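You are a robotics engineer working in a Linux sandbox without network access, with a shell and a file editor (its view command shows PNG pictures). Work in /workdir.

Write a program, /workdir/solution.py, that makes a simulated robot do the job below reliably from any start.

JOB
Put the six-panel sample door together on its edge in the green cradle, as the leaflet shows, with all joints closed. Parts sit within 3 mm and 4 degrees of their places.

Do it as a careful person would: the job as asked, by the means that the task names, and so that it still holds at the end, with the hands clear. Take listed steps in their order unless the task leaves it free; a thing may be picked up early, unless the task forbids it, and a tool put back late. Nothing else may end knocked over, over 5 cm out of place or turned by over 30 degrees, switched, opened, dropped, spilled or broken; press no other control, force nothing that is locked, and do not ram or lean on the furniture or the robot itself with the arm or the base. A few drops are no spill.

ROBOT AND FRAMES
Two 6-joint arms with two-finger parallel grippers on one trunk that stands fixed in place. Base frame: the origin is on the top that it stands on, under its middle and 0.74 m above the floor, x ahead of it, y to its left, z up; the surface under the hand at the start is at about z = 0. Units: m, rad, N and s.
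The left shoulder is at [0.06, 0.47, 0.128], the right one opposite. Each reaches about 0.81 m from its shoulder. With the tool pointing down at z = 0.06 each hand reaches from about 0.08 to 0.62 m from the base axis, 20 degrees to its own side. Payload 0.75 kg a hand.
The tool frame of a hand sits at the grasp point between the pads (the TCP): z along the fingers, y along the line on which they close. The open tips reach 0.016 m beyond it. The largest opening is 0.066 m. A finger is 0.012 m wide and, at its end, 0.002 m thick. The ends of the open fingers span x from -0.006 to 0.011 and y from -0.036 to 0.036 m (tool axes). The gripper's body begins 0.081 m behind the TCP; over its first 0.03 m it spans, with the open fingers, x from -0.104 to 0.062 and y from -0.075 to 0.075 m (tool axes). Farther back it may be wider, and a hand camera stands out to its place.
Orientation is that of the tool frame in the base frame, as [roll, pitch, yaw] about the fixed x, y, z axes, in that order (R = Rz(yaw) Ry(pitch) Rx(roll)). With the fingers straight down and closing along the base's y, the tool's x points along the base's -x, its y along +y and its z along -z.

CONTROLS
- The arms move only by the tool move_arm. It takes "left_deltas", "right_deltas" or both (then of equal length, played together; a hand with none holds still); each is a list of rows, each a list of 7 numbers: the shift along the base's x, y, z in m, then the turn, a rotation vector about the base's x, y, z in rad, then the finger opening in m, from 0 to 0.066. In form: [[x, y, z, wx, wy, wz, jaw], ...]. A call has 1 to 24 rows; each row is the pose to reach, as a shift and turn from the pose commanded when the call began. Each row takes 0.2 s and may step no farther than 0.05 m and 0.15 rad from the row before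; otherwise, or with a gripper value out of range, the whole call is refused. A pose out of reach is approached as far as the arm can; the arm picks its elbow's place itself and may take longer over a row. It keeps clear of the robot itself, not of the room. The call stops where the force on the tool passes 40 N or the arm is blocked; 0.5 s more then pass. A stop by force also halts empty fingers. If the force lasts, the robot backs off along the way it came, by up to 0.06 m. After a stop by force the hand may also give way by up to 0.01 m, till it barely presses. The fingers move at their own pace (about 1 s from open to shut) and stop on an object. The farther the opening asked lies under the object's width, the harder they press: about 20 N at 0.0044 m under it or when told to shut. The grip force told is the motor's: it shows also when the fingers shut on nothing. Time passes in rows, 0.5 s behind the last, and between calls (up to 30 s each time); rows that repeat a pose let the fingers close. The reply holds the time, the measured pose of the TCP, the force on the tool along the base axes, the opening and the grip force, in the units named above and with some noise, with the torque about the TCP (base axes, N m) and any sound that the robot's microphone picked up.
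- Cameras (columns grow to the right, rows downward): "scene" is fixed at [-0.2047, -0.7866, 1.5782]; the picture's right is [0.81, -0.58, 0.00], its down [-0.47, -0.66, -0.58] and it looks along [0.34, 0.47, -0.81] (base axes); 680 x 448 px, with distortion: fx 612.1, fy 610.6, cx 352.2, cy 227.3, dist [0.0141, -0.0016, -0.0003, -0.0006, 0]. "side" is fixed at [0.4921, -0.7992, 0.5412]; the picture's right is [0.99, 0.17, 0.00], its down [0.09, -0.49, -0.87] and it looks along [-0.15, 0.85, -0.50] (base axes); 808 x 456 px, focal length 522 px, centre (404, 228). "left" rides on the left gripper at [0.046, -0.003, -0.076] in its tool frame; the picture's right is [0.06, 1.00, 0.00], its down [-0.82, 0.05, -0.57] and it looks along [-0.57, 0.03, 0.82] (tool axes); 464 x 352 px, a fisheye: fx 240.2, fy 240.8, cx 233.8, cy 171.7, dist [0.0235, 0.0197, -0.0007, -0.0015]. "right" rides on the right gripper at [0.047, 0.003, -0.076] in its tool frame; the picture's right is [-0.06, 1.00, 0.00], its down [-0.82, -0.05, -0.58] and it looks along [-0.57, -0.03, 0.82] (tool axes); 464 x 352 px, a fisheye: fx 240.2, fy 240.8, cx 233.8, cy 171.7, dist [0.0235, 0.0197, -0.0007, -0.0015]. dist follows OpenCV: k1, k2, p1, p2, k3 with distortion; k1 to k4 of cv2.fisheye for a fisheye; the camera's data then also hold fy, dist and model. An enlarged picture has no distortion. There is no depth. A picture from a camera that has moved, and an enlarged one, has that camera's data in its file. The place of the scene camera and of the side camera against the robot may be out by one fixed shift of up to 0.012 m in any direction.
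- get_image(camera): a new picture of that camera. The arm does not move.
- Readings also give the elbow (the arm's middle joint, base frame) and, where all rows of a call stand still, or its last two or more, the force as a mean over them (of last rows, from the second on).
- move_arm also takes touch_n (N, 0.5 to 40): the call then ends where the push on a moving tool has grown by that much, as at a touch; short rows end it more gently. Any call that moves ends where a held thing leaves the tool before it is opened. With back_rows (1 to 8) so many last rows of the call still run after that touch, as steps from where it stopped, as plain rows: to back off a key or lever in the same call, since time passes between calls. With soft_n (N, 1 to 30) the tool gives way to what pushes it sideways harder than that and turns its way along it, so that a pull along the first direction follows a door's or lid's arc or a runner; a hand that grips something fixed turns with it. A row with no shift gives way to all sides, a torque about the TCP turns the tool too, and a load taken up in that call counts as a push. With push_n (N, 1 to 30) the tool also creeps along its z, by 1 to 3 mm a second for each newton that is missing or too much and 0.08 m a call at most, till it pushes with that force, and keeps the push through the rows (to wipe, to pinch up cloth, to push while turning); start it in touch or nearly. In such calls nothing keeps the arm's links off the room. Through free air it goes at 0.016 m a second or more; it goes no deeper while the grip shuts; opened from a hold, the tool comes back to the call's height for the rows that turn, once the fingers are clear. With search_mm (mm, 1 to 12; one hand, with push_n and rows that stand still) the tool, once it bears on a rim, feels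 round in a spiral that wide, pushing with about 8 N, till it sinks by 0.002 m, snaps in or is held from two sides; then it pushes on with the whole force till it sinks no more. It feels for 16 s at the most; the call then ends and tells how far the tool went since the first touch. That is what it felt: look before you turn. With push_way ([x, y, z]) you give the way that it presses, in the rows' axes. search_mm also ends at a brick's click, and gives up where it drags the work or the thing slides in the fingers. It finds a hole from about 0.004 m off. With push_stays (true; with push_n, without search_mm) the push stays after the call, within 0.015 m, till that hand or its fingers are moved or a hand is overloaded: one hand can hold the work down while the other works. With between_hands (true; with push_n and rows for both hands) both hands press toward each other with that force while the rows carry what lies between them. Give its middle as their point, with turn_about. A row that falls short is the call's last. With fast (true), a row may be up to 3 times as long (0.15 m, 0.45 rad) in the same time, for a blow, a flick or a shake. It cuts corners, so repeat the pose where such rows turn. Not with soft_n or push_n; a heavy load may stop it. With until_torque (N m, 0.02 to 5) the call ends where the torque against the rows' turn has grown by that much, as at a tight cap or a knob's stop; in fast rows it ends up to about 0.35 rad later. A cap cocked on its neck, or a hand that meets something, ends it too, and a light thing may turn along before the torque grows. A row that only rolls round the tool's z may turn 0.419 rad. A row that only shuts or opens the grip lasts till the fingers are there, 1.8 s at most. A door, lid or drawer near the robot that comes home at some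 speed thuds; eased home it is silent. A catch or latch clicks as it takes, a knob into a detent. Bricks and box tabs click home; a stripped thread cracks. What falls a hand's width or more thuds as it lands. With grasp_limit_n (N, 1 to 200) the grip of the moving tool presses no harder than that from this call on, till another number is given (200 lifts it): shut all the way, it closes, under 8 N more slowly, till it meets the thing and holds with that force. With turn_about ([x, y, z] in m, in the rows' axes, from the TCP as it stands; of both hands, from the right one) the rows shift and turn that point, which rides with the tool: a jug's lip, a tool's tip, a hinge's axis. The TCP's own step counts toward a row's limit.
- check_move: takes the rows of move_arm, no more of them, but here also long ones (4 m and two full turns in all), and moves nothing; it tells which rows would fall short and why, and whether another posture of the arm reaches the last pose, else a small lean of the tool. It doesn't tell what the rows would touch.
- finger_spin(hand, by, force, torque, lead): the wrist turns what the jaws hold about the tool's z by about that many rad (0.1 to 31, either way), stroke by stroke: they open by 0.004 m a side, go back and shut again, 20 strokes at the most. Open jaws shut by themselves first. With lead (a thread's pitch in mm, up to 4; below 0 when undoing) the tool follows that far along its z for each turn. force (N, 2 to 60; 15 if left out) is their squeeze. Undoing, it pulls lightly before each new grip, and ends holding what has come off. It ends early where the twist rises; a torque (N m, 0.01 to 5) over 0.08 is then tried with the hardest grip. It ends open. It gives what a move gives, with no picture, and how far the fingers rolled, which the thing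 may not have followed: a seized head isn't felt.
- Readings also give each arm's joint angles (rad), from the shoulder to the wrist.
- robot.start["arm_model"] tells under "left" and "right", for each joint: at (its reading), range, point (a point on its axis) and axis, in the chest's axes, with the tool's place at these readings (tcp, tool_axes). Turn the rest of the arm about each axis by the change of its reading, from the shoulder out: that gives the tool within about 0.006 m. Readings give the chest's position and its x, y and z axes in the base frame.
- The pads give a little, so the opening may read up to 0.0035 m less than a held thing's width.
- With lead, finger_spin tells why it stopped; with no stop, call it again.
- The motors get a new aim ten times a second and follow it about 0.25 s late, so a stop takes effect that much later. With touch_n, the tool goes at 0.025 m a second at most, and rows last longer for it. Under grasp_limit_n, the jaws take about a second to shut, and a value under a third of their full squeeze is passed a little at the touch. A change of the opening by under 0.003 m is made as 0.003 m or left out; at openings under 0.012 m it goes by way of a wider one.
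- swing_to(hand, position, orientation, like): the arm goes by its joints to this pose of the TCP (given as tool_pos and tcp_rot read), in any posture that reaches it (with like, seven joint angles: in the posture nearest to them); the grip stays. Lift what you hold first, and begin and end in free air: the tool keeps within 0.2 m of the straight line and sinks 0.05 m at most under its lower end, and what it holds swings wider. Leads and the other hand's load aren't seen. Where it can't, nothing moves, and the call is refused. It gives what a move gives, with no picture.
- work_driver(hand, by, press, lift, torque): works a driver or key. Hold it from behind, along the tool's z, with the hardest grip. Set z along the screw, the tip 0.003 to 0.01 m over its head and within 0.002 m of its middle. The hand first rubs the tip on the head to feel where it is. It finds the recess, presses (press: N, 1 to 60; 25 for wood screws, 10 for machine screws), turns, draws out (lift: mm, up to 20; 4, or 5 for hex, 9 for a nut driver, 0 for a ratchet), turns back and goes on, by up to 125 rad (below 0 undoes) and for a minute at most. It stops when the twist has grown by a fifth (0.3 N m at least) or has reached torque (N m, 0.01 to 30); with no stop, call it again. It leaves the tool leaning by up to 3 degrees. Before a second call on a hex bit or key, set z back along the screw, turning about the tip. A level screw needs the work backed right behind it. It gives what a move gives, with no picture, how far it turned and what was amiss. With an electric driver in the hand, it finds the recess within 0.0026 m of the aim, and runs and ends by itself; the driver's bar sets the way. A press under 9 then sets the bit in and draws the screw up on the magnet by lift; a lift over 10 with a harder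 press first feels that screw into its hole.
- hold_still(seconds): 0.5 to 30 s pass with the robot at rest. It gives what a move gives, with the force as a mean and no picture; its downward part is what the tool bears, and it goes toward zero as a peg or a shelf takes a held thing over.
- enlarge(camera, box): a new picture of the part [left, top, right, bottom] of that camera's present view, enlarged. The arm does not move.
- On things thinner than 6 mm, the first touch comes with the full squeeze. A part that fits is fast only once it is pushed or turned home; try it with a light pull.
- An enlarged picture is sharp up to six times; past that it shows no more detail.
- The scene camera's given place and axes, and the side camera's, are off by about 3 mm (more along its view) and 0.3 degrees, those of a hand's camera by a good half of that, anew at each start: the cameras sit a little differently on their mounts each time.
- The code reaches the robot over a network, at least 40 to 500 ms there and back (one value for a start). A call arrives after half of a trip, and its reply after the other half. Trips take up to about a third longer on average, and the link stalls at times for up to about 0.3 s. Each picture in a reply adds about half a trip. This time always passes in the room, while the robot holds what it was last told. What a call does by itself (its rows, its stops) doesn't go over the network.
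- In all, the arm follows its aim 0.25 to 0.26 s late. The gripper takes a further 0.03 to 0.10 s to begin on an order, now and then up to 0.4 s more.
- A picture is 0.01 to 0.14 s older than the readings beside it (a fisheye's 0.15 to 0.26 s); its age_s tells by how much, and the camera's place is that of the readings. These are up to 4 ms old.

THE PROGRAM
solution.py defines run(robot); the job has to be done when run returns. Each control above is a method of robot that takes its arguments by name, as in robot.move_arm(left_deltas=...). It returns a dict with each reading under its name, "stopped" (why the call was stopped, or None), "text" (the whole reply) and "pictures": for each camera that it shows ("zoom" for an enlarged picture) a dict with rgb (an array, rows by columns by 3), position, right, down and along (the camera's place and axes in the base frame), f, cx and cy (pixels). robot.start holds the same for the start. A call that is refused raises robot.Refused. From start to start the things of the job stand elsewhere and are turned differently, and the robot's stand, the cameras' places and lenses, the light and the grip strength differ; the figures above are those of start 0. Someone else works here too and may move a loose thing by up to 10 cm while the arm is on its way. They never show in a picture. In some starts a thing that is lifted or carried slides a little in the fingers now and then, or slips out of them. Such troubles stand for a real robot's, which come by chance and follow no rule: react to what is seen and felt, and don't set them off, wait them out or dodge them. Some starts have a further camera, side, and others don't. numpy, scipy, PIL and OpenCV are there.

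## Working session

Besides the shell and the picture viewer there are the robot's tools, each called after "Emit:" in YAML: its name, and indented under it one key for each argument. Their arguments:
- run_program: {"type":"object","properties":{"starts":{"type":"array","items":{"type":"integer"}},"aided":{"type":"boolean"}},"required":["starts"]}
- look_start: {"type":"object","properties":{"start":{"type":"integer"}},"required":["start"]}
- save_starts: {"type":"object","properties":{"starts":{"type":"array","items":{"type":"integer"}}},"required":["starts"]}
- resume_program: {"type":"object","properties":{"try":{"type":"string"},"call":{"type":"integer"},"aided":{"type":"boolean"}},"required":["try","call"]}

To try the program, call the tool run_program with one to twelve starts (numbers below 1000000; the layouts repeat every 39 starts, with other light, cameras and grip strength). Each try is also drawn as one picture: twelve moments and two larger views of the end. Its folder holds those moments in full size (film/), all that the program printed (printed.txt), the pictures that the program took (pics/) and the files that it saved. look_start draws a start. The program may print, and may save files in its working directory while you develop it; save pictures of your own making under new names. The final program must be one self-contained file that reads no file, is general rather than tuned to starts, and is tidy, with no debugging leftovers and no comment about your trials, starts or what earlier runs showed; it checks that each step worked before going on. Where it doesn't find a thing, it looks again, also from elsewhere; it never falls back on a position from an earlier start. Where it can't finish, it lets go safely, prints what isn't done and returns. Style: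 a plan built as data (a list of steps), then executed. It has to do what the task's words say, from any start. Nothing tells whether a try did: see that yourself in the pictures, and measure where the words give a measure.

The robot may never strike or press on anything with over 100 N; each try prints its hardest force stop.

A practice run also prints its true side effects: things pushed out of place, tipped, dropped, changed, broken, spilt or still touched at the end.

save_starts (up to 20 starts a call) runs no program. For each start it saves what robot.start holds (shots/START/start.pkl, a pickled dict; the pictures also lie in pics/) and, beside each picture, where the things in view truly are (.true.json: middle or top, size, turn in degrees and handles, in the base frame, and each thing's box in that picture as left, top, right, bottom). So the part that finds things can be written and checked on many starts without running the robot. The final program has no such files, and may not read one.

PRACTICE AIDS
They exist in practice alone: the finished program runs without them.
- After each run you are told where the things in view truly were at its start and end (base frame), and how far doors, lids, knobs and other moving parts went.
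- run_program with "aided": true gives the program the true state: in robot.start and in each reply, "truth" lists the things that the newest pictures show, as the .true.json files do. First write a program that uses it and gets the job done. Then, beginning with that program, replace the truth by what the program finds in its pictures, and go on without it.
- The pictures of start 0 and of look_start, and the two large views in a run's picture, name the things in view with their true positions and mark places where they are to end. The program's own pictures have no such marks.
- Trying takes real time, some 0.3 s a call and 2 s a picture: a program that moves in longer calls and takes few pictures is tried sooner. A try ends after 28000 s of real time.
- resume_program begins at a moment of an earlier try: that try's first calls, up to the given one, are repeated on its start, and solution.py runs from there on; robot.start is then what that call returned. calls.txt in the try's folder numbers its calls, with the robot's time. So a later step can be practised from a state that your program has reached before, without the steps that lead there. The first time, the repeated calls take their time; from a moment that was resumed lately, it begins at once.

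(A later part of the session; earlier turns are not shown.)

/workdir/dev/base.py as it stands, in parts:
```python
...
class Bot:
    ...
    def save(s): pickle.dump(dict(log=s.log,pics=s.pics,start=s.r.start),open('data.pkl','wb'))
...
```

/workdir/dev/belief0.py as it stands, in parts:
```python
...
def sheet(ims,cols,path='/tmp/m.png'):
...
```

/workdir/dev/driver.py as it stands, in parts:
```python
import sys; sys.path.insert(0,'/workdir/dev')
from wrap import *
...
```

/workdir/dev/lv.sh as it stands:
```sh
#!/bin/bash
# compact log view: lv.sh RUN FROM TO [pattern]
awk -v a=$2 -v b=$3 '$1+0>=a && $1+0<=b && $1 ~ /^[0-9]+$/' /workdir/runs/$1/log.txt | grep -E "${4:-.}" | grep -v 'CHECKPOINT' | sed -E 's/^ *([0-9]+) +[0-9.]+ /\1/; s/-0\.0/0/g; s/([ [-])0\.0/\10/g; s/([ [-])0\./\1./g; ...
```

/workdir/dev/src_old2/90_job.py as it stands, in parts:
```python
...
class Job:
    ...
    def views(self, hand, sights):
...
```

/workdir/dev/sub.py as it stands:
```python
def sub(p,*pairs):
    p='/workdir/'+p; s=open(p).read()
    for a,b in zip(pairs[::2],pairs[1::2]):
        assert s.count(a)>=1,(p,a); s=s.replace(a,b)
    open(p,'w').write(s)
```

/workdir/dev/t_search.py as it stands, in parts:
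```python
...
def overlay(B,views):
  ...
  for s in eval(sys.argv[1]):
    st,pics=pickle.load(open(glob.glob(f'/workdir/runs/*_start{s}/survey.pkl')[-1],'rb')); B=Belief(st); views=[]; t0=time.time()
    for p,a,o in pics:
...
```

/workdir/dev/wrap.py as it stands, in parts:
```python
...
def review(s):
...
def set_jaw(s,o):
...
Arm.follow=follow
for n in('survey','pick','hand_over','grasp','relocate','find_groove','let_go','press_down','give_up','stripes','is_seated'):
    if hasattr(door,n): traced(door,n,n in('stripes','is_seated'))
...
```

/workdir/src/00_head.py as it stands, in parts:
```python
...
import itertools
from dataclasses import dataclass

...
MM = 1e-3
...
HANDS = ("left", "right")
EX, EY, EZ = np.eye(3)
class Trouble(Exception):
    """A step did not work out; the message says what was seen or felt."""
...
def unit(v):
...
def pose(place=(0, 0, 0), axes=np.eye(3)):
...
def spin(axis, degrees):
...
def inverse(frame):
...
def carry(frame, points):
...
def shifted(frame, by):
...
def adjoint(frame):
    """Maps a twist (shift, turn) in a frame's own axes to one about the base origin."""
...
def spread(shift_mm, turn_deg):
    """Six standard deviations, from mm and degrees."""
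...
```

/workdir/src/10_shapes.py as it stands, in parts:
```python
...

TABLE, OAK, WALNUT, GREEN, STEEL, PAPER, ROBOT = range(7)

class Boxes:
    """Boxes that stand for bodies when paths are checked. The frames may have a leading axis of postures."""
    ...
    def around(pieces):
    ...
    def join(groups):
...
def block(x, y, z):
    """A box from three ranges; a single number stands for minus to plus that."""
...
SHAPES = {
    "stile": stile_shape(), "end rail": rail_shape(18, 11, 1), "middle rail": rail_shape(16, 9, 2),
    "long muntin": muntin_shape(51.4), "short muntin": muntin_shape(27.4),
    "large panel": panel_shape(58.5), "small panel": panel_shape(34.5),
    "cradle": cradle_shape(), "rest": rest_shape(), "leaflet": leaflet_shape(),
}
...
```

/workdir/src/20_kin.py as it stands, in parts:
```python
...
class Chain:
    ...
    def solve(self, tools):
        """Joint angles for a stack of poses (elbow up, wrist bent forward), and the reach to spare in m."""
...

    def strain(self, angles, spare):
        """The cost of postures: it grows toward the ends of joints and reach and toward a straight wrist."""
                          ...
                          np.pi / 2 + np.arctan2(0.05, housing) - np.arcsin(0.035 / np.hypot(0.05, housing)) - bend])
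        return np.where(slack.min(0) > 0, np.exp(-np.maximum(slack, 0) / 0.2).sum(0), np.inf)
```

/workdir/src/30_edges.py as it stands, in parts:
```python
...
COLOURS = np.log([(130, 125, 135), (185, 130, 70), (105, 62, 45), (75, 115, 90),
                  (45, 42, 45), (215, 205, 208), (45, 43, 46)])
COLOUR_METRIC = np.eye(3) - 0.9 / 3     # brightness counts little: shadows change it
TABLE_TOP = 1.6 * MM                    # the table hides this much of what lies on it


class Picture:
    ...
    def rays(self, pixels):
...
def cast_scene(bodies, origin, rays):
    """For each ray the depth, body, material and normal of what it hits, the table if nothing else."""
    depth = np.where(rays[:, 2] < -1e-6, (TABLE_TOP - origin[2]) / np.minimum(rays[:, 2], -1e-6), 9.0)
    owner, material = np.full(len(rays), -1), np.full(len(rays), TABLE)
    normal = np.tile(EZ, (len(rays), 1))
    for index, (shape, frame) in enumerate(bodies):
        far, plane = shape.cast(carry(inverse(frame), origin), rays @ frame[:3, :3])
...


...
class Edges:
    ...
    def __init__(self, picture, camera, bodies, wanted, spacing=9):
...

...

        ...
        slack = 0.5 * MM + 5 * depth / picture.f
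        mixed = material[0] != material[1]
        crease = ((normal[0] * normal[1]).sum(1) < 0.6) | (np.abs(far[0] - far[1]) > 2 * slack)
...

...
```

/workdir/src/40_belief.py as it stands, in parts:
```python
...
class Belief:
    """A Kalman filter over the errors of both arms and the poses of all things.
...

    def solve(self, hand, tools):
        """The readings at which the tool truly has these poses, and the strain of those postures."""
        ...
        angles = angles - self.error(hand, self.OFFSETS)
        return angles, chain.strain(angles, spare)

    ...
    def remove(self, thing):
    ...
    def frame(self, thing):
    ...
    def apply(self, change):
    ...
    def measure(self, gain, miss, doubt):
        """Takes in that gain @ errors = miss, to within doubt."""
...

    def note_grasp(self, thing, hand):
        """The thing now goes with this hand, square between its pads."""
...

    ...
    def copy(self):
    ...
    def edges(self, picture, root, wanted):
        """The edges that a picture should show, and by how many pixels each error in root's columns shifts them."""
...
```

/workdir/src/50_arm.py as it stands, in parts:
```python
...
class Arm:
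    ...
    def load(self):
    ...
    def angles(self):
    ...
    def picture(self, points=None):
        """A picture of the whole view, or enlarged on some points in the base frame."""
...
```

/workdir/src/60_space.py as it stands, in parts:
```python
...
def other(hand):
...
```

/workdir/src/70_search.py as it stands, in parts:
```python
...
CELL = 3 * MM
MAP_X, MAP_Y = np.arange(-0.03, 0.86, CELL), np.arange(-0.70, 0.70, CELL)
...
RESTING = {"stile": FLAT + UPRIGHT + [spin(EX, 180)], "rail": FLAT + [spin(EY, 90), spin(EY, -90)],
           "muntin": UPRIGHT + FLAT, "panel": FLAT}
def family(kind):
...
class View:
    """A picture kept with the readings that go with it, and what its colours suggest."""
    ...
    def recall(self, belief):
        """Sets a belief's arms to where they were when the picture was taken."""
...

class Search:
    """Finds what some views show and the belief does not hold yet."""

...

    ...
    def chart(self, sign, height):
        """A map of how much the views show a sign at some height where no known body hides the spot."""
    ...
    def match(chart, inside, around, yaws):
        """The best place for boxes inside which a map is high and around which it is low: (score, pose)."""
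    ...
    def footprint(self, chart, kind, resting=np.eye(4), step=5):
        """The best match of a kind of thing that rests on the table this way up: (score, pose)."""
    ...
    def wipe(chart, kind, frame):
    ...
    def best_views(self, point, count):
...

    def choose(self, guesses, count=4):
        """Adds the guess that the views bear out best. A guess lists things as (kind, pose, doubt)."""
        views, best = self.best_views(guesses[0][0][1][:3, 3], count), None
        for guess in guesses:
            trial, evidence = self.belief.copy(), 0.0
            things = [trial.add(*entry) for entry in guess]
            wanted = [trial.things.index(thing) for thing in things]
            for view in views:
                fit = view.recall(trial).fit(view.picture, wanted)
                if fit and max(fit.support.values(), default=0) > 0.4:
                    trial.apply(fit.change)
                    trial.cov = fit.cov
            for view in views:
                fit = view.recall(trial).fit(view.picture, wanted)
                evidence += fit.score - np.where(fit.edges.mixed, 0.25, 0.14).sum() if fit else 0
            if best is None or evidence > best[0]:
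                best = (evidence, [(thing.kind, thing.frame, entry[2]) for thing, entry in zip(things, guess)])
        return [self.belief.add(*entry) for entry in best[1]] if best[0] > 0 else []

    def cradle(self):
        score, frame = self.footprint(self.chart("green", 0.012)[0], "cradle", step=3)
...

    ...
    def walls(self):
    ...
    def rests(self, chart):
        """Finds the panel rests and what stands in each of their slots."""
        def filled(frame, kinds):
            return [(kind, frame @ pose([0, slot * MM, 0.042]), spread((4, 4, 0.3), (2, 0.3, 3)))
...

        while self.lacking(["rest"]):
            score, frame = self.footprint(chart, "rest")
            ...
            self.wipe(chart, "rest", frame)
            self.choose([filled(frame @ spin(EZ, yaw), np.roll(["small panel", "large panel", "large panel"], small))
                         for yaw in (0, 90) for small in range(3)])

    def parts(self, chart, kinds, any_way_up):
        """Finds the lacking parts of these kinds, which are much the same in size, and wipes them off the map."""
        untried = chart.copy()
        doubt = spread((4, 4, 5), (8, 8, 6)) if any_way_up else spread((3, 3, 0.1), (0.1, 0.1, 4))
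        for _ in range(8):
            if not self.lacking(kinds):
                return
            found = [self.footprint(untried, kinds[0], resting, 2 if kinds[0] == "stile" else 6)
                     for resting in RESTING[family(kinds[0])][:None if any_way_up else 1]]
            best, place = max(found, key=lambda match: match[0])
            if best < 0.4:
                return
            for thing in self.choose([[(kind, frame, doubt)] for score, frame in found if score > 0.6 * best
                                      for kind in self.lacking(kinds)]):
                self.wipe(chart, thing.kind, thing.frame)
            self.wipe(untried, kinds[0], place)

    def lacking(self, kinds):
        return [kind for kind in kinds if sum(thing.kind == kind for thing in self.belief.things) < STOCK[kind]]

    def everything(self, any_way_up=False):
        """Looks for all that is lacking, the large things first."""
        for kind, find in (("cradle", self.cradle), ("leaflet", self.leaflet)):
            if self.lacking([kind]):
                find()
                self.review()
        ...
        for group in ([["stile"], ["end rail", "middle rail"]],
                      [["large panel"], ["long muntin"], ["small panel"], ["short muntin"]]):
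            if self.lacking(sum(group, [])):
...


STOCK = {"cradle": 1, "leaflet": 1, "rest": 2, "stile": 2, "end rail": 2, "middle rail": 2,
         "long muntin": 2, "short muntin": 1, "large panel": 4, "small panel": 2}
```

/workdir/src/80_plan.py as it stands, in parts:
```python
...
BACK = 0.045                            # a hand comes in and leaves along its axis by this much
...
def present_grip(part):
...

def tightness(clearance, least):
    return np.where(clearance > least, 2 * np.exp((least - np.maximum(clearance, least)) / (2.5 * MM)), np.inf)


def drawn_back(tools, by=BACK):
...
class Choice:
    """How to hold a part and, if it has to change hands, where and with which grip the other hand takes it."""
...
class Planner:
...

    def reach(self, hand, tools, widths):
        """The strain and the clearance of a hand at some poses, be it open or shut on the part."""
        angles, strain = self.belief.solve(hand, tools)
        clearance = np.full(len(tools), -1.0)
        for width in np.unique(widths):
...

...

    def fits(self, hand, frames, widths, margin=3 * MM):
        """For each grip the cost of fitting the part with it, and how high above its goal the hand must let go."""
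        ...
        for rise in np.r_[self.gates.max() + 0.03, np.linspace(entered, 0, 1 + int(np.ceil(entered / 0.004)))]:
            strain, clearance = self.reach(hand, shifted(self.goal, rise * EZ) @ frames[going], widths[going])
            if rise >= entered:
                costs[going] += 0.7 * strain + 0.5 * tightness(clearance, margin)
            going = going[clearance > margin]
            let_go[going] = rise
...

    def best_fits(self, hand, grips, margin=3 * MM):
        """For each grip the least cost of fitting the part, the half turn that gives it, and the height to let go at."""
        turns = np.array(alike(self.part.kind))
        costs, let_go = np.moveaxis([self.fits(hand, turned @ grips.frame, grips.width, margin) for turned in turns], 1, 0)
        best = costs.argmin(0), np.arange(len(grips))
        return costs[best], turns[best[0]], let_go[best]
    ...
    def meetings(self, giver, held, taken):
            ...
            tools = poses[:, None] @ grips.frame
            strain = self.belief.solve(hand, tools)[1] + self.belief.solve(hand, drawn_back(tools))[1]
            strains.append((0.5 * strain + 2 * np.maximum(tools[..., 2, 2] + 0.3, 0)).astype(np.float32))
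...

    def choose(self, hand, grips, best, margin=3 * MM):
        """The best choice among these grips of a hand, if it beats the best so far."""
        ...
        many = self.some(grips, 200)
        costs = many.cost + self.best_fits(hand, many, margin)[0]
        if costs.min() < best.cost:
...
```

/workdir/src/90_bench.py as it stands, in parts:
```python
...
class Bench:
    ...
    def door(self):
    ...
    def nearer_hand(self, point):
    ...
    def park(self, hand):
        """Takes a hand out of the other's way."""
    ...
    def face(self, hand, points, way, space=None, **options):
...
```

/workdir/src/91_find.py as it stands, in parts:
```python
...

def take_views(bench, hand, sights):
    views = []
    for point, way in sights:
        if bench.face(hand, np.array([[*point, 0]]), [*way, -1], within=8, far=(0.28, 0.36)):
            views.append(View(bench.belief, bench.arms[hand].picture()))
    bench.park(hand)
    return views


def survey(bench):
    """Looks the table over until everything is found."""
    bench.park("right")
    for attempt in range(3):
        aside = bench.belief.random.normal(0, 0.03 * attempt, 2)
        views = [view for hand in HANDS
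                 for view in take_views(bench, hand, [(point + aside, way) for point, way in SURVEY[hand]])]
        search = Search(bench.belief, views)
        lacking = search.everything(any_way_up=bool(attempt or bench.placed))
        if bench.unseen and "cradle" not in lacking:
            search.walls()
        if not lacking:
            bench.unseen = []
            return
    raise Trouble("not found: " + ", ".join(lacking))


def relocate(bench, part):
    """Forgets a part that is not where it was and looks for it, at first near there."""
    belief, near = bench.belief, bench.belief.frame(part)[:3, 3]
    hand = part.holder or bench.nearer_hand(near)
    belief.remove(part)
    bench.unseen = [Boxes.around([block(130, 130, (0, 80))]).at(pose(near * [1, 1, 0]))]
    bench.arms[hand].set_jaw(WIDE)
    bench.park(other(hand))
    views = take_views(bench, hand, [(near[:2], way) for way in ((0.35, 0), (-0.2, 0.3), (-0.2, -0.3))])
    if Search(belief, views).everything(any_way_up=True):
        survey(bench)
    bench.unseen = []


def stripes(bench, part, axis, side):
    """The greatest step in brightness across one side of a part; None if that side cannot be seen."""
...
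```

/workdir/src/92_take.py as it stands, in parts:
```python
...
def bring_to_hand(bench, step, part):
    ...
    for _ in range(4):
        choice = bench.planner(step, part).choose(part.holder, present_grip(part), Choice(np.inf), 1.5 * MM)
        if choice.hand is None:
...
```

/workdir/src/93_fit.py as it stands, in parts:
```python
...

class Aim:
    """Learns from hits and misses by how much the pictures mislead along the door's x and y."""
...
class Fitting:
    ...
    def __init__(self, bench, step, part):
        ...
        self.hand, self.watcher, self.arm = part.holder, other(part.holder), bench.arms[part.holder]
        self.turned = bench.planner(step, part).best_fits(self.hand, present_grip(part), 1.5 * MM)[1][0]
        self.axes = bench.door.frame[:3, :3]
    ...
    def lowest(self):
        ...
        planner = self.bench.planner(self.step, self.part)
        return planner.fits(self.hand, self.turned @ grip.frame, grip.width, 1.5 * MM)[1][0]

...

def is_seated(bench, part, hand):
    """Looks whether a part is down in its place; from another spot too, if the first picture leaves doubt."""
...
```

```bash
cd /workdir; cat > /tmp/e.py <<'E'
import sys; sys.path.insert(0,'/workdir/dev')
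from sub import sub
sub('src/10_shapes.py','TABLE, OAK, WALNUT, GREEN, STEEL, PAPER, ROBOT = range(7)','TABLE, OAK, WALNUT, GREEN, STEEL, PAPER, ROBOT, ROOM = range(8)')
sub('src/30_edges.py','(215, 205, 208), (45, 43, 46)])','(215, 205, 208), (45, 43, 46), (90, 90, 90)])',
'''    """For each ray the depth, body, material and normal of what it hits, the table if nothing else."""
    depth = np.where(rays[:, 2] < -1e-6, (TABLE_TOP - origin[2]) / np.minimum(rays[:, 2], -1e-6), 9.0)
    owner, material = np.full(len(rays), -1), np.full(len(rays), TABLE)
    normal = np.tile(EZ, (len(rays), 1))
''','''    """For each ray the depth, body, material and normal of what it hits, the table or the room if nothing else."""
    depth = np.where(rays[:, 2] < -1e-6, (TABLE_TOP - origin[2]) / np.minimum(rays[:, 2], -1e-6), 9.0)
    beyond = (origin[:2] + np.minimum(depth, 1)[:, None] * rays[:, :2] < TABLE_CORNER).any(1)
    owner, material, normal = np.full(len(rays), -1), np.where(beyond, ROOM, TABLE), np.tile(EZ, (len(rays), 1))
''',
'TABLE_TOP = 1.6 * MM                    # the table hides this much of what lies on it\n',
'TABLE_TOP = 1.6 * MM                    # the table hides this much of what lies on it\nTABLE_CORNER = (-0.08, -0.7)            # its free corner; plain walls stand at the opposite one\n',
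'mixed = material[0] != material[1]','mixed = (material[0] != material[1]) & (material != ROOM).all(0)')
sub('src/20_kin.py','def strain(self, angles, spare):','def strain(self, angles, spare, reserve=0.0):',
"""        return np.where(slack.min(0) > 0, np.exp(-np.maximum(slack, 0) / 0.2).sum(0), np.inf)""",
"""        return np.where(slack.min(0) > reserve, np.exp(-np.maximum(slack, 0) / 0.2).sum(0), np.inf)""")
sub('src/40_belief.py','def solve(self, hand, tools):','def solve(self, hand, tools, reserve=0.0):','chain.strain(angles, spare)','chain.strain(angles, spare, reserve)',
'''    def note_grasp(self''','''    def tie(self, thing, base, place, doubt):
        """Takes in that a thing has this place on another, to within doubt."""
        gain = adjoint(inverse(thing.frame)) @ (self.gain(thing) - self.gain(base))
        self.measure(gain, gap(inverse(thing.frame) @ base.frame @ place, np.eye(4)), doubt)

    def note_grasp(self''')
sub('src/80_plan.py',
'''def tightness(''','''@dataclass(frozen=True)
class Leeway:
    """What a posture has to leave free: room around the hand (m) and at the joints' ends (rad)."""
    room: float
    joints: float


PLANNED, AS_HELD = Leeway(3 * MM, 0.07), Leeway(1.5 * MM, 0.0)      # a grip never comes out quite as planned


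def tightness(''',
'def reach(self, hand, tools, widths):','def reach(self, hand, tools, widths, leeway=PLANNED):',
'angles, strain = self.belief.solve(hand, tools)\n','angles, strain = self.belief.solve(hand, tools, leeway.joints)\n',
'def fits(self, hand, frames, widths, margin=3 * MM):','def fits(self, hand, frames, widths, leeway=PLANNED):',
'self.reach(hand, shifted(self.goal, rise * EZ) @ frames[going], widths[going])','self.reach(hand, shifted(self.goal, rise * EZ) @ frames[going], widths[going], leeway)',
'0.5 * tightness(clearance, margin)','0.5 * tightness(clearance, leeway.room)','going[clearance > margin]','going[clearance > leeway.room]',
'def best_fits(self, hand, grips, margin=3 * MM):','def best_fits(self, hand, grips, leeway=PLANNED):',
'''        costs, let_go = np.moveaxis([self.fits(hand, turned @ grips.frame, grips.width, margin) for turned in turns], 1, 0)
''','''        costs, let_go = np.stack([self.fits(hand, turned @ grips.frame, grips.width, leeway) for turned in turns], 1)
''','def choose(self, hand, grips, best, margin=3 * MM):','def choose(self, hand, grips, best, leeway=PLANNED):','self.best_fits(hand, many, margin)','self.best_fits(hand, many, leeway)',
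'strain = self.belief.solve(hand, tools)[1] + self.belief.solve(hand, drawn_back(tools))[1]','strain = sum(self.belief.solve(hand, drawn_back(tools, back), PLANNED.joints)[1] for back in (0, BACK + 0.02))')
sub('src/92_take.py','Choice(np.inf), 1.5 * MM)','Choice(np.inf), AS_HELD)')
sub('src/93_fit.py','present_grip(part), 1.5 * MM)','present_grip(part), AS_HELD)','grip.width, 1.5 * MM)','grip.width, AS_HELD)')
s=open('/workdir/src/93_fit.py').read(); a=s.index('def is_seated(')
s=s[:a]+'''def is_seated(bench, part, watcher):
    """Looks whether a part is down in its place; from other spots too, if a picture leaves doubt."""
    def height(hand):
        points = bench.near_piece(part, hand)
        if bench.look(hand, bench.near_piece(part, hand, 0.005)).get(part, 0) < 0.6:
            return np.inf
        meant = carry(bench.door.frame @ part.place @ inverse(part.frame), points)
        return np.abs(bench.near_piece(part, hand) - meant)[:, 2].max()

    for hand in [watcher, other(watcher)][:1 + (part.kind == "stile")]:
        for attempt in range(hand != watcher, 4):
            if attempt:
                bench.park(other(hand))
                bench.face_door(hand, bench.near_piece(part, hand, 0.005))
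            if height(hand) < 2 * MM:
                break
        else:
            return False
    bench.belief.tie(part, bench.door, part.place, SEATED[family(part.kind)])
    return True
'''
s=s.replace('''class Aim:''','''# How far a part that is down in its place may lie off it.
SEATED = {"stile": spread((0.3, 0.3, 0.25), (0.6, 0.06, 0.1)), "rail": spread((0.5, 0.8, 0.3), (0.7, 0.3, 1)),
          "muntin": spread((0.6, 0.8, 0.4), (2, 0.4, 0.6)), "panel": spread((1, 0.8, 0.8), (1, 0.6, 0.6))}


class Aim:''')
open('/workdir/src/93_fit.py','w').write(s)

s=open('/workdir/src/70_search.py').read(); a=s.index('    def parts(self'); b=s.index('    def lacking(')
s=s[:a]+'''    def parts(self, chart, kinds, any_way_up):
        """Finds the lacking parts of one family and wipes them off the map."""
        untried = chart.copy()
        doubt = spread((4, 4, 5), (8, 8, 6)) if any_way_up else spread((3, 3, 0.1), (0.1, 0.1, 4))
        ways = list(itertools.product(kinds, RESTING[family(kinds[0])][:None if any_way_up else 1]))

        def matches(chart):
            return [(*self.footprint(chart, kind, resting, 2 if kind == "stile" else 6), kind) for kind, resting in ways]

        for _ in range(8):
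            if not self.lacking(kinds):
                return
            best, place, kind = max(matches(untried), key=lambda match: match[0])
            if best < 0.4:
                return
            near = np.hypot(MAP_X[:, None] - place[0, 3], MAP_Y - place[1, 3]) < SHAPES[kind].high.max() + 0.05
            guesses = [[(kind, frame, doubt)] for score, frame, kind in matches(untried * near) if score > 0.5 * best]
            for thing in self.choose(guesses):
                self.wipe(chart, thing.kind, thing.frame)
                self.wipe(untried, thing.kind, thing.frame)
                if sum(other.kind == thing.kind for other in self.belief.things) > STOCK[thing.kind]:
                    self.belief.remove(thing)
            self.wipe(untried, kind, place)

'''+s[b:]
s=s.replace('''[["large panel"], ["long muntin"], ["small panel"], ["short muntin"]]):''','''[["large panel", "small panel"], ["long muntin", "short muntin"]]):''')
open('/workdir/src/70_search.py','w').write(s)
E
python /tmp/e.py; cp dev/driver.py solution.py; ls runs/*/survey.pkl; python dev/t_search.py "[0,3,8,13]"
```

```text
runs/009_start0/survey.pkl
runs/009_start12/survey.pkl
runs/009_start13/survey.pkl
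runs/009_start15/survey.pkl
runs/009_start18/survey.pkl
runs/009_start21/survey.pkl
runs/009_start22/survey.pkl
runs/009_start27/survey.pkl
runs/009_start3/survey.pkl
runs/009_start33/survey.pkl
runs/009_start5/survey.pkl
runs/009_start8/survey.pkl
0 18 ['short muntin'] [783. 626.] leaf (array([673.43,  26.38]), np.float64(-89.0)) gauge 0.6-1.6j -0.68 worst [2.3 2.1 1.4 3.4 1.8 1.9] BAD [('end rail', [1.2, -3.2, 0.0, 0.2, -0.0, -0.2]), 'short muntin missing']
3 18 [] [786. 572.] leaf (array([636.86, -46.11]), np.float64(-91.2)) gauge 1.5+3.5j 0.80 worst [1.4 2.8 1.8 2.  1.  0.7] BAD [('large panel', [-1.7, 3.2, -0.4, -3.3, 0.9, -1.3])]
8 17 [] [786. 572.] leaf (array([633.08, -18.7 ]), np.float64(-88.5)) gauge -0.9+3.2j 0.28 worst [1.9 2.5 2.1 1.8 0.4 1. ] BAD []
13 17 [] [783. 626.] leaf (array([622.46,  37.3 ]), np.float64(-81.0)) gauge 0.9-1.1j 0.13 worst [2.4 2.6 0.9 2.9 0.6 1.1] BAD [('large panel', [7.9, 4.6, -0.9, -0.6, 0.1, 10.7])]
```

```bash
cd /workdir; cat > /tmp/a.py <<'E'
import sys; sys.path.insert(0,'/workdir/dev')
from t_search import *
s=int(sys.argv[1])
src=open('/workdir/src/70_search.py').read().replace("            if best is None or evidence > best[0]:","            if 'muntin' in guess[0][0]: print(guess[0][0],guess[0][1][:3,3]*1e3,things[0].frame[:3,3]*1e3,round(evidence,1))\n            if best is None or evidence > best[0]:")
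exec(src,door.__dict__); Search=door.Search; View=door.View
st,pics=pickle.load(open(glob.glob(f'/workdir/runs/*_start{s}/survey.pkl')[-1],'rb')); B=Belief(st); views=[]
for p,a,o in pics:
    p.rgb=p.rgb.astype(np.float32); B.angles=dict(a); B.angles[p.hand]=B.chain[p.hand].solve(p.frame@inverse(B.mount[p.hand]))[0]; B.opening=o; views.append(View(B,p))
S=Search(B,views); print(S.everything())
sheet(overlay(B,S.best_views(np.array([.495,.569,.01]),4)),4)
E
python /tmp/a.py 0
```

```text
long muntin [522. -34.  12.] [519.66 -34.97  11.99] 32.7
short muntin [519. -55.  12.] [516.56 -57.65  12.  ] 10.9
long muntin [492. 572.  12.] [492. 572.  12.] 0.0
short muntin [489. 560.  12.] [489. 560.  12.] 0.0
long muntin [645. 425.  12.] [649.23 426.26  12.01] 4.0
short muntin [642. 455.  12.] [643.9 450.2  12. ] -1.8
['short muntin']
```

View /tmp/m.png

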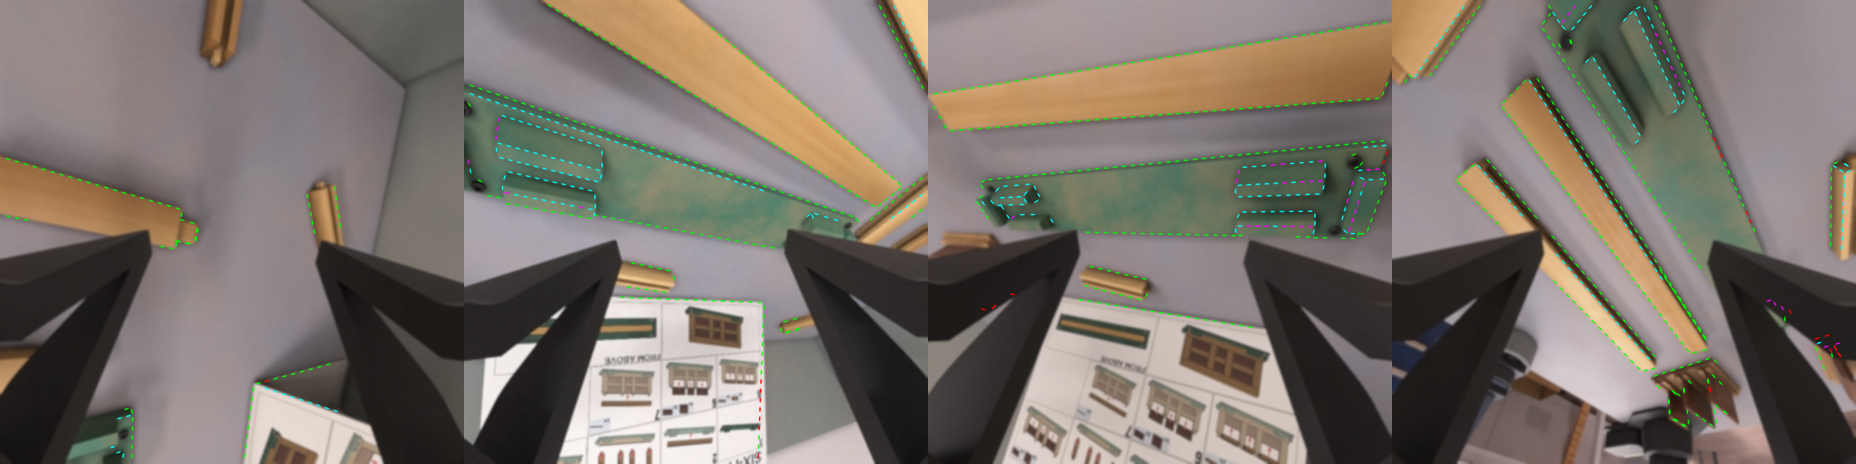

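```bash
cd /workdir; cat > /tmp/e.py <<'E'
import sys; sys.path.insert(0,'/workdir/dev')
from sub import sub
s=open('/workdir/src/70_search.py').read()
a=s.index('    def choose(self'); b=s.index('    def cradle(')
s=s[:a]+'''    def choose(self, guesses, count=4):
        """Adds the guess that the views bear out best, if they bear out any."""
        views, most, best = self.best_views(guesses[0].frame[:3, 3], count), 0.0, None
        for guess in guesses:
            trial, evidence = self.belief.copy(), 0.0
            thing = guess.add_to(trial)
            wanted = range(len(self.belief.things), len(trial.things))
            for view in views:
                fit = view.recall(trial).fit(view.picture, wanted)
                if fit and max(fit.support.values(), default=0) > 0.4:
                    trial.apply(fit.change)
                    trial.cov = fit.cov
            for view in views:
                fit = view.recall(trial).fit(view.picture, wanted)
                evidence += fit.score - np.where(fit.edges.mixed, 0.25, 0.14).sum() if fit else 0
            if evidence > most:
                most, best = evidence, replace(guess, frame=thing.frame)
        return best and best.add_to(self.belief)

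'''+s[b:]
s=s.replace('''class Search:''','''@dataclass
class Guess:
    kind: str
    frame: np.ndarray
    doubt: np.ndarray
    panels: tuple = ()      # in the slots of a rest

    def add_to(self, belief):
        thing = belief.add(self.kind, self.frame, self.doubt)
        for kind, slot in zip(self.panels, SLOTS):
            panel = belief.add(kind, self.frame, np.zeros(6))
            belief.put(panel, thing, pose([0, slot * MM, 0.042]), spread((2, 0.6, 0.3), (2, 0.3, 0.4)))
        return thing


class Search:''')
a=s.index('        def filled('); b=s.index('        while self.lacking(["rest"])')
s=s[:a]+s[b:]
s=s.replace('''            self.choose([filled(frame @ spin(EZ, yaw), np.roll(["small panel", "large panel", "large panel"], small))
                         for yaw in (0, 90) for small in range(3)])''','''            self.choose([Guess("rest", frame @ spin(EZ, yaw), spread((4, 4, 0.1), (0.1, 0.1, 3)), panels) for yaw in (0, 90)
                         for panels in set(itertools.permutations(["small panel", "large panel", "large panel"]))])''')
s=s.replace('''            guesses = [[(kind, frame, doubt)] for score, frame, kind in matches(untried * near) if score > 0.5 * best]
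            for thing in self.choose(guesses):
''','''            guesses = [Guess(kind, frame, doubt) for score, frame, kind in matches(untried * near) if score > 0.5 * best]
            if thing := self.choose(guesses):
''')
a=s.index('    def everything('); b=s.index('STOCK = {')
s=s[:a]+'''    def large_things(self):
        for kind, find in (("cradle", self.cradle), ("leaflet", self.leaflet)):
            if self.lacking([kind]):
                find()
                self.review()
        if self.lacking(["rest"]):
            self.rests(self.chart("wood", 0.011)[0])
        self.families(["stile", "rail"], False)

    def families(self, names, any_way_up):
        groups = [[kind for kind in STOCK if family(kind) == name] for name in names]
        if self.lacking(sum(groups, [])):
            chart = self.chart("wood", 0.011)[0]
            for kinds in groups:
                self.parts(chart, kinds, any_way_up)
            self.review()

    def spots(self):
        """Where the views show wood that nothing accounts for, the largest spots first."""
        wood = cv2.morphologyEx((self.chart("wood", 0.011)[0] > 0.5).astype(np.uint8), cv2.MORPH_OPEN, np.ones((4, 4)))
        _, _, stats, middles = cv2.connectedComponentsWithStats(wood)
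        return [[MAP_X[0], MAP_Y[0]] + middles[i, ::-1] * CELL for i in 1 + np.argsort(-stats[1:, cv2.CC_STAT_AREA])]


'''+s[b:]
open('/workdir/src/70_search.py','w').write(s)
sub('src/00_head.py','from dataclasses import dataclass','from dataclasses import dataclass, replace')
s=open('/workdir/src/91_find.py').read()
a=s.index('def take_views('); b=s.index('def stripes(')
s=s[:a]+'''def take_views(bench, hand, sights):
    views = []
    bench.park(other(hand))
    for point, way in sights:
        if bench.face(hand, np.array([[*point, 0]]), [*way, -1], within=8, far=(0.28, 0.36)):
            views.append(View(bench.belief, bench.arms[hand].picture()))
    return views


def examine(bench, search, any_way_up):
    """Takes a closer look at wood that nothing accounts for. Tells what is lacking after that."""
    for spot in search.spots()[:len(search.lacking(STOCK)) + 2] if search.lacking(STOCK) else []:
        hand = bench.nearer_hand(np.r_[spot, 0])
        away = 0.25 * unit(spot - bench.belief.chain[hand].shoulder[:2])
        search.views += take_views(bench, hand, [(spot, away + side * away[::-1] * [1, -1]) for side in (1, -1)])
    search.review()
    search.families(RESTING, any_way_up)
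    return search.lacking(STOCK)


def survey(bench):
    """Looks the table over until everything is found."""
    for attempt in range(3):
        aside = bench.belief.random.normal(0, 0.03 * attempt, 2)
        views = [view for hand in HANDS
                 for view in take_views(bench, hand, [(point + aside, way) for point, way in SURVEY[hand]])]
        search = Search(bench.belief, views)
        search.large_things()
        if not bench.placed and not search.lacking(["cradle"]):
            search.walls()
        lacking = examine(bench, search, any_way_up=bool(attempt or bench.placed))
        if not lacking:
            bench.unseen = []
            return
    raise Trouble("not found: " + ", ".join(lacking))


def relocate(bench, part):
    """Forgets a part that is not where it was and looks for it, at first near there."""
    belief, near = bench.belief, bench.belief.frame(part)[:3, 3]
    hand = part.holder or bench.nearer_hand(near)
    belief.remove(part)
    bench.unseen = [Boxes.around([block(130, 130, (0, 80))]).at(pose(near * [1, 1, 0]))]
    bench.arms[hand].set_jaw(WIDE)
    views = take_views(bench, hand, [(near[:2], way) for way in ((0.35, 0), (-0.2, 0.3), (-0.2, -0.3))])
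    search = Search(belief, views)
    search.review()
    if examine(bench, search, any_way_up=True):
        survey(bench)
    bench.unseen = []


'''+s[b:]
open('/workdir/src/91_find.py','w').write(s)
sub('dev/wrap.py',"('survey','pick',","('survey','examine','pick',")
E
python /tmp/e.py; python -c "
import sys; sys.path.insert(0,'dev'); import wrap"
```

```text
(no output)
```

Emit:
run_program:
  starts: [0,13,3]

```text
start 0: the program ran to its end; ended at 693 s after 402 calls; force stops 0; side effects: none; picture: runs/021_start0/film.png
truly, at the start (base frame, m): door stile middle [0.21, 0.015, 0.01], turned -96.0 degrees; door stile middle [0.308, 0.023, 0.01], turned -95.0 degrees; end rail middle [0.329, 0.29, 0.01], turned -93.0 degrees; middle rail middle [0.405, 0.41, 0.01], turned -96.0 degrees; middle rail middle [0.209, 0.345, 0.01], turned -89.0 degrees; end rail middle [0.252, 0.512, 0.01], turned -109.0 degrees; long muntin middle [0.66, 0.423, 0.012], turned 118.0 degrees; short muntin middle [0.495, 0.569, 0.012], turned 85.0 degrees; long muntin middle [0.521, -0.039, 0.012], turned -99.0 degrees; large door panel middle [0.276, -0.302, 0.042], turned -88.0 degrees; small door panel middle [0.181, -0.306, 0.042], turned -88.0 degrees; large door panel middle [0.228, -0.304, 0.042], turned -88.0 degrees; large door panel middle [0.519, -0.332, 0.042], turned -90.0 degrees; small door panel middle [0.567, -0.333, 0.042], turned -90.0 degrees; large door panel middle [0.471, -0.332, 0.042], turned -90.0 degrees; panel rest middle [0.228, -0.304, 0.01], turned -88.0 degrees
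truly, at the end (base frame, m): door stile middle [0.21, 0.015, 0.01], turned -96.0 degrees; door stile middle [0.403, 0.02, 0.028], turned -90.0 degrees; end rail middle [0.403, 0.202, 0.107], turned -89.0 degrees; middle rail middle [0.403, 0.064, 0.107], turned -89.0 degrees; middle rail middle [0.403, -0.024, 0.107], turned -89.0 degrees; end rail middle [0.403, -0.161, 0.107], turned 89.0 degrees; long muntin middle [0.66, 0.423, 0.012], turned 118.0 degrees; short muntin middle [0.495, 0.569, 0.012], turned 85.0 degrees; long muntin middle [0.521, -0.039, 0.012], turned -99.0 degrees; large door panel middle [0.276, -0.302, 0.042], turned -88.0 degrees; small door panel middle [0.181, -0.306, 0.042], turned -88.0 degrees; large door panel middle [0.228, -0.304, 0.042], turned -88.0 degrees; large door panel middle [0.519, -0.332, 0.042], turned -90.0 degrees; small door panel middle [0.567, -0.333, 0.042], turned -90.0 degrees; large door panel middle [0.471, -0.332, 0.042], turned -90.0 degrees; panel rest middle [0.228, -0.304, 0.01], turned -88.0 degrees
ERR lower left panel Trouble('not found: large panel')
calls 402 real 483

start 13: the program ran to its end; ended at 1328 s after 697 calls; force stops 0; side effects: none; picture: runs/021_start13/film.png
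truly, at the start (base frame, m): door stile middle [0.239, 0.024, 0.01], turned -93.0 degrees; door stile middle [0.318, 0.046, 0.01], turned -86.0 degrees; end rail middle [0.332, 0.288, 0.01], turned -85.0 degrees; middle rail middle [0.247, 0.427, 0.01], turned -93.0 degrees; middle rail middle [0.316, 0.364, 0.01], turned -84.0 degrees; end rail middle [0.273, 0.495, 0.01], turned -99.0 degrees; long muntin middle [0.641, 0.465, 0.012], turned 80.0 degrees; short muntin middle [0.585, 0.35, 0.012], turned -47.0 degrees; long muntin middle [0.481, 0.382, 0.012], turned 106.0 degrees; large door panel middle [0.3, -0.296, 0.042], turned -56.0 degrees; small door panel middle [0.22, -0.35, 0.042], turned -56.0 degrees; large door panel middle [0.26, -0.323, 0.042], turned -56.0 degrees; large door panel middle [0.58, -0.304, 0.042], turned -74.0 degrees; small door panel middle [0.626, -0.291, 0.042], turned -74.0 degrees; large door panel middle [0.534, -0.317, 0.042], turned -74.0 degrees; panel rest middle [0.26, -0.323, 0.01], turned -56.0 degrees
truly, at the end (base frame, m): door stile middle [0.239, 0.024, 0.01], turned -93.0 degrees; door stile middle [0.403, 0.02, 0.028], turned -90.0 degrees; end rail middle [0.403, 0.202, 0.107], turned -90.0 degrees; middle rail middle [0.403, -0.024, 0.107], turned -90.0 degrees; middle rail middle [0.403, 0.064, 0.107], turned -90.0 degrees; end rail middle [0.404, -0.162, 0.107], turned 90.0 degrees; long muntin middle [0.404, -0.093, 0.107], turned 90.0 degrees; short muntin middle [0.403, 0.02, 0.107], turned -90.0 degrees; long muntin middle [0.403, 0.132, 0.107], turned 90.0 degrees; large door panel middle [0.403, -0.093, 0.069], turned 90.0 degrees; small door panel middle [0.403, 0.02, 0.069], turned -90.0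 degrees; large door panel middle [0.403, 0.132, 0.069], turned -90.0 degrees; large door panel middle [0.58, -0.304, 0.042], turned -74.0 degrees; small door panel middle [0.626, -0.291, 0.042], turned -74.0 degrees; large door panel middle [0.534, -0.317, 0.042], turned -74.0 degrees; panel rest middle [0.58, -0.304, 0.01], turned -74.0 degrees
ERR upper left panel Trouble('not found: large panel')
calls 697 real 1023

start 3: the program ran to its end; ended at 1318 s after 821 calls; force stops 0; side effects: none; picture: runs/021_start3/film.png
truly, at the start (base frame, m): door stile middle [0.211, -0.036, 0.01], turned -78.0 degrees; door stile middle [0.325, -0.052, 0.01], turned -87.0 degrees; end rail middle [0.241, 0.217, 0.01], turned -101.0 degrees; middle rail middle [0.268, 0.365, 0.01], turned -98.0 degrees; middle rail middle [0.359, 0.293, 0.01], turned -93.0 degrees; end rail middle [0.302, 0.459, 0.01], turned -85.0 degrees; long muntin middle [0.443, 0.458, 0.012], turned 80.0 degrees; short muntin middle [0.566, 0.466, 0.012], turned 89.0 degrees; long muntin middle [0.542, 0.291, 0.012], turned -91.0 degrees; large door panel middle [0.324, -0.396, 0.042], turned -121.0 degrees; small door panel middle [0.241, -0.347, 0.042], turned -121.0 degrees; large door panel middle [0.283, -0.372, 0.042], turned -121.0 degrees; large door panel middle [0.477, -0.351, 0.042], turned -76.0 degrees; small door panel middle [0.523, -0.339, 0.042], turned -76.0 degrees; large door panel middle [0.43, -0.362, 0.042], turned -76.0 degrees; panel rest middle [0.283, -0.372, 0.01], turned -121.0 degrees
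truly, at the end (base frame, m): door stile middle [0.211, -0.036, 0.01], turned -78.0 degrees; door stile middle [0.403, -0.03, 0.028], turned -90.0 degrees; end rail middle [0.403, 0.152, 0.107], turned -90.0 degrees; middle rail middle [0.404, -0.074, 0.107], turned -89.0 degrees; middle rail middle [0.404, 0.014, 0.107], turned -90.0 degrees; end rail middle [0.404, -0.212, 0.107], turned 90.0 degrees; long muntin middle [0.403, 0.082, 0.107], turned -90.0 degrees; short muntin middle [0.404, -0.03, 0.107], turned -90.0 degrees; long muntin middle [0.403, -0.142, 0.107], turned 90.0 degrees; large door panel middle [0.403, -0.142, 0.069], turned 90.0 degrees; small door panel middle [0.404, -0.03, 0.069], turned 90.0 degrees; large door panel middle [0.281, -0.371, 0.042], turned -121.0 degrees; large door panel middle [0.476, -0.351, 0.042], turned -76.0 degrees; small door panel middle [0.523, -0.339, 0.042], turned -76.0 degrees; large door panel middle [0.403, 0.083, 0.069], turned 90.0 degrees; panel rest middle [0.476, -0.351, 0.01], turned -76.0 degrees
ERR upper left panel Trouble('not found: large panel')
calls 821 real 1142
```

```bash
cd /workdir; python dev/top.py '021*'
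```

```text
021_start0 <survey@0> |0@46 PlH. |1@121 Pl. |2@168 Pl. |3@202 Pl. |4@237 PlH. |5@288 Pr<T:grasp@292><T:pick@292><reloc@292><survey@299><T:survey@402><T:relocate@402> end@402
021_start13 <survey@0> |0@39 PlH.. |1@117 Pl. |2@163 Pl. |3@197 Pl. |4@231 PlH. |5@286 PrH.. |6@344 Pr..<right None ['heard: thud'] F [-2.6 -2.8 -0.3]@381> |7@386 Pr.. |8@426 Pl.. |9@467 Pl... |10@514 PlH... |11@583 Pr<T:grasp@587><T:pick@587><reloc@587><survey@594><T:survey@697><T:relocate@697> end@697
021_start3 <survey@0> |0@41 PlH. |1@119 Pl. |2@163 Pl. |3@198 Pl. |4@232 PlH............. |5@365 PrH.. |6@422 Pr.. |7@461 Pr.. |8@500 Pl... |9@547 Pl......... |10@650 PlH.. |11@708 Pr<T:grasp@720><T:pick@720><reloc@720><survey@727><T:survey@821><T:relocate@821> end@821
```

```bash
cd /workdir; W=170 dev/lv.sh 021_start0 288 293;  W=170 dev/lv.sh 021_start13 583 587; W=170 dev/lv.sh 021_start3 708 720; python - <<'E'
from PIL import Image
import glob
fs=['runs/021_start0/ov/0292.jpg','runs/021_start13/ov/0587.jpg','runs/021_start3/ov/0712.jpg','runs/021_start3/ov/0720.jpg']
S=Image.new('RGB',(1800,450))
for k,f in enumerate(fs):
    try: S.paste(Image.open(f).resize((450,450)),(450*k,0))
    except Exception as e: print(e)
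S.save('/tmp/m.png')
E
```

```text
288 see l dT [.1 .1] off [-.9 -.8 .4 .2 -.3 -.1]
288 -> True
288STEP 5 lower left panel
288pick large panel cost 11.2 right w14 at [-18 0 5] z[.34 00 -.94] meet [342 37 266] next w14 at [36 -0 -9] z[.34 00 .94]
289 grasp right large panel
290 jaw r 66 -> 65.9 F .1
292 see r largep:4 dT [1.3 .4] 
292 TROUBLE in grasp a large panel is not where it was
292 TROUBLE in pick a large panel is not where it was
292relocate large panel
293 jaw r 66 -> 65.9 F 0
583 see l leafle:1 dT [.8 .5] off [.5 -2.6 -.3 0 -.7 -.5]
583 -> True
583STEP 11 upper left panel
583pick large panel cost 7.3 right w14 at [-18 0 5] z[00 00 -1.00] meet [273 49 191] next w14 at [18 0 -4] z[-.34 00 .94]
584 grasp right large panel
585 jaw r 66 -> 65.8 F .1
587 see r largep:4 dT [1.4 .3] 
587 TROUBLE in grasp a large panel is not where it was
587 TROUBLE in pick a large panel is not where it was
587relocate large panel
708 see l dT [.7 .2] off [-.6 -2.7 .2 .6 .1 -.1]
708 -> True
708STEP 11 upper left panel
708pick large panel cost 2.8 right w14 at [0 0 9] z[.77 00 -.64]
709 grasp right large panel
710 jaw r 66 -> 66.0 F 0
712 see r leafle:5 largep:5 dT [1.1 .2] 
713 jaw r 26 -> 25.9 F .1
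715 see r leafle:5 largep:5 dT [.4 .1] 
716 settle 1 .3 [1.4 -3.5 3.6 -.1 -.1 .3] -> [-.4 0 .2 -.2 .1 0]
717 push r lag [-.2 .1 -.3 .1 -.1 -.2] F [-1.2 0 0] 
718 see r largep:4 dT [.3 .1] 
719 jaw r 26 -> 25.9 F .1
720 push r lag [.4 -.2 -1.2 -.1 .1 -.1] F [.4 .1 .3] 
720 TROUBLE in grasp a large panel is not where it was
720 TROUBLE in pick a large panel is not where it was
720relocate large panel
[Errno 2] No such file or directory: 'runs/021_start3/ov/0720.jpg'
```

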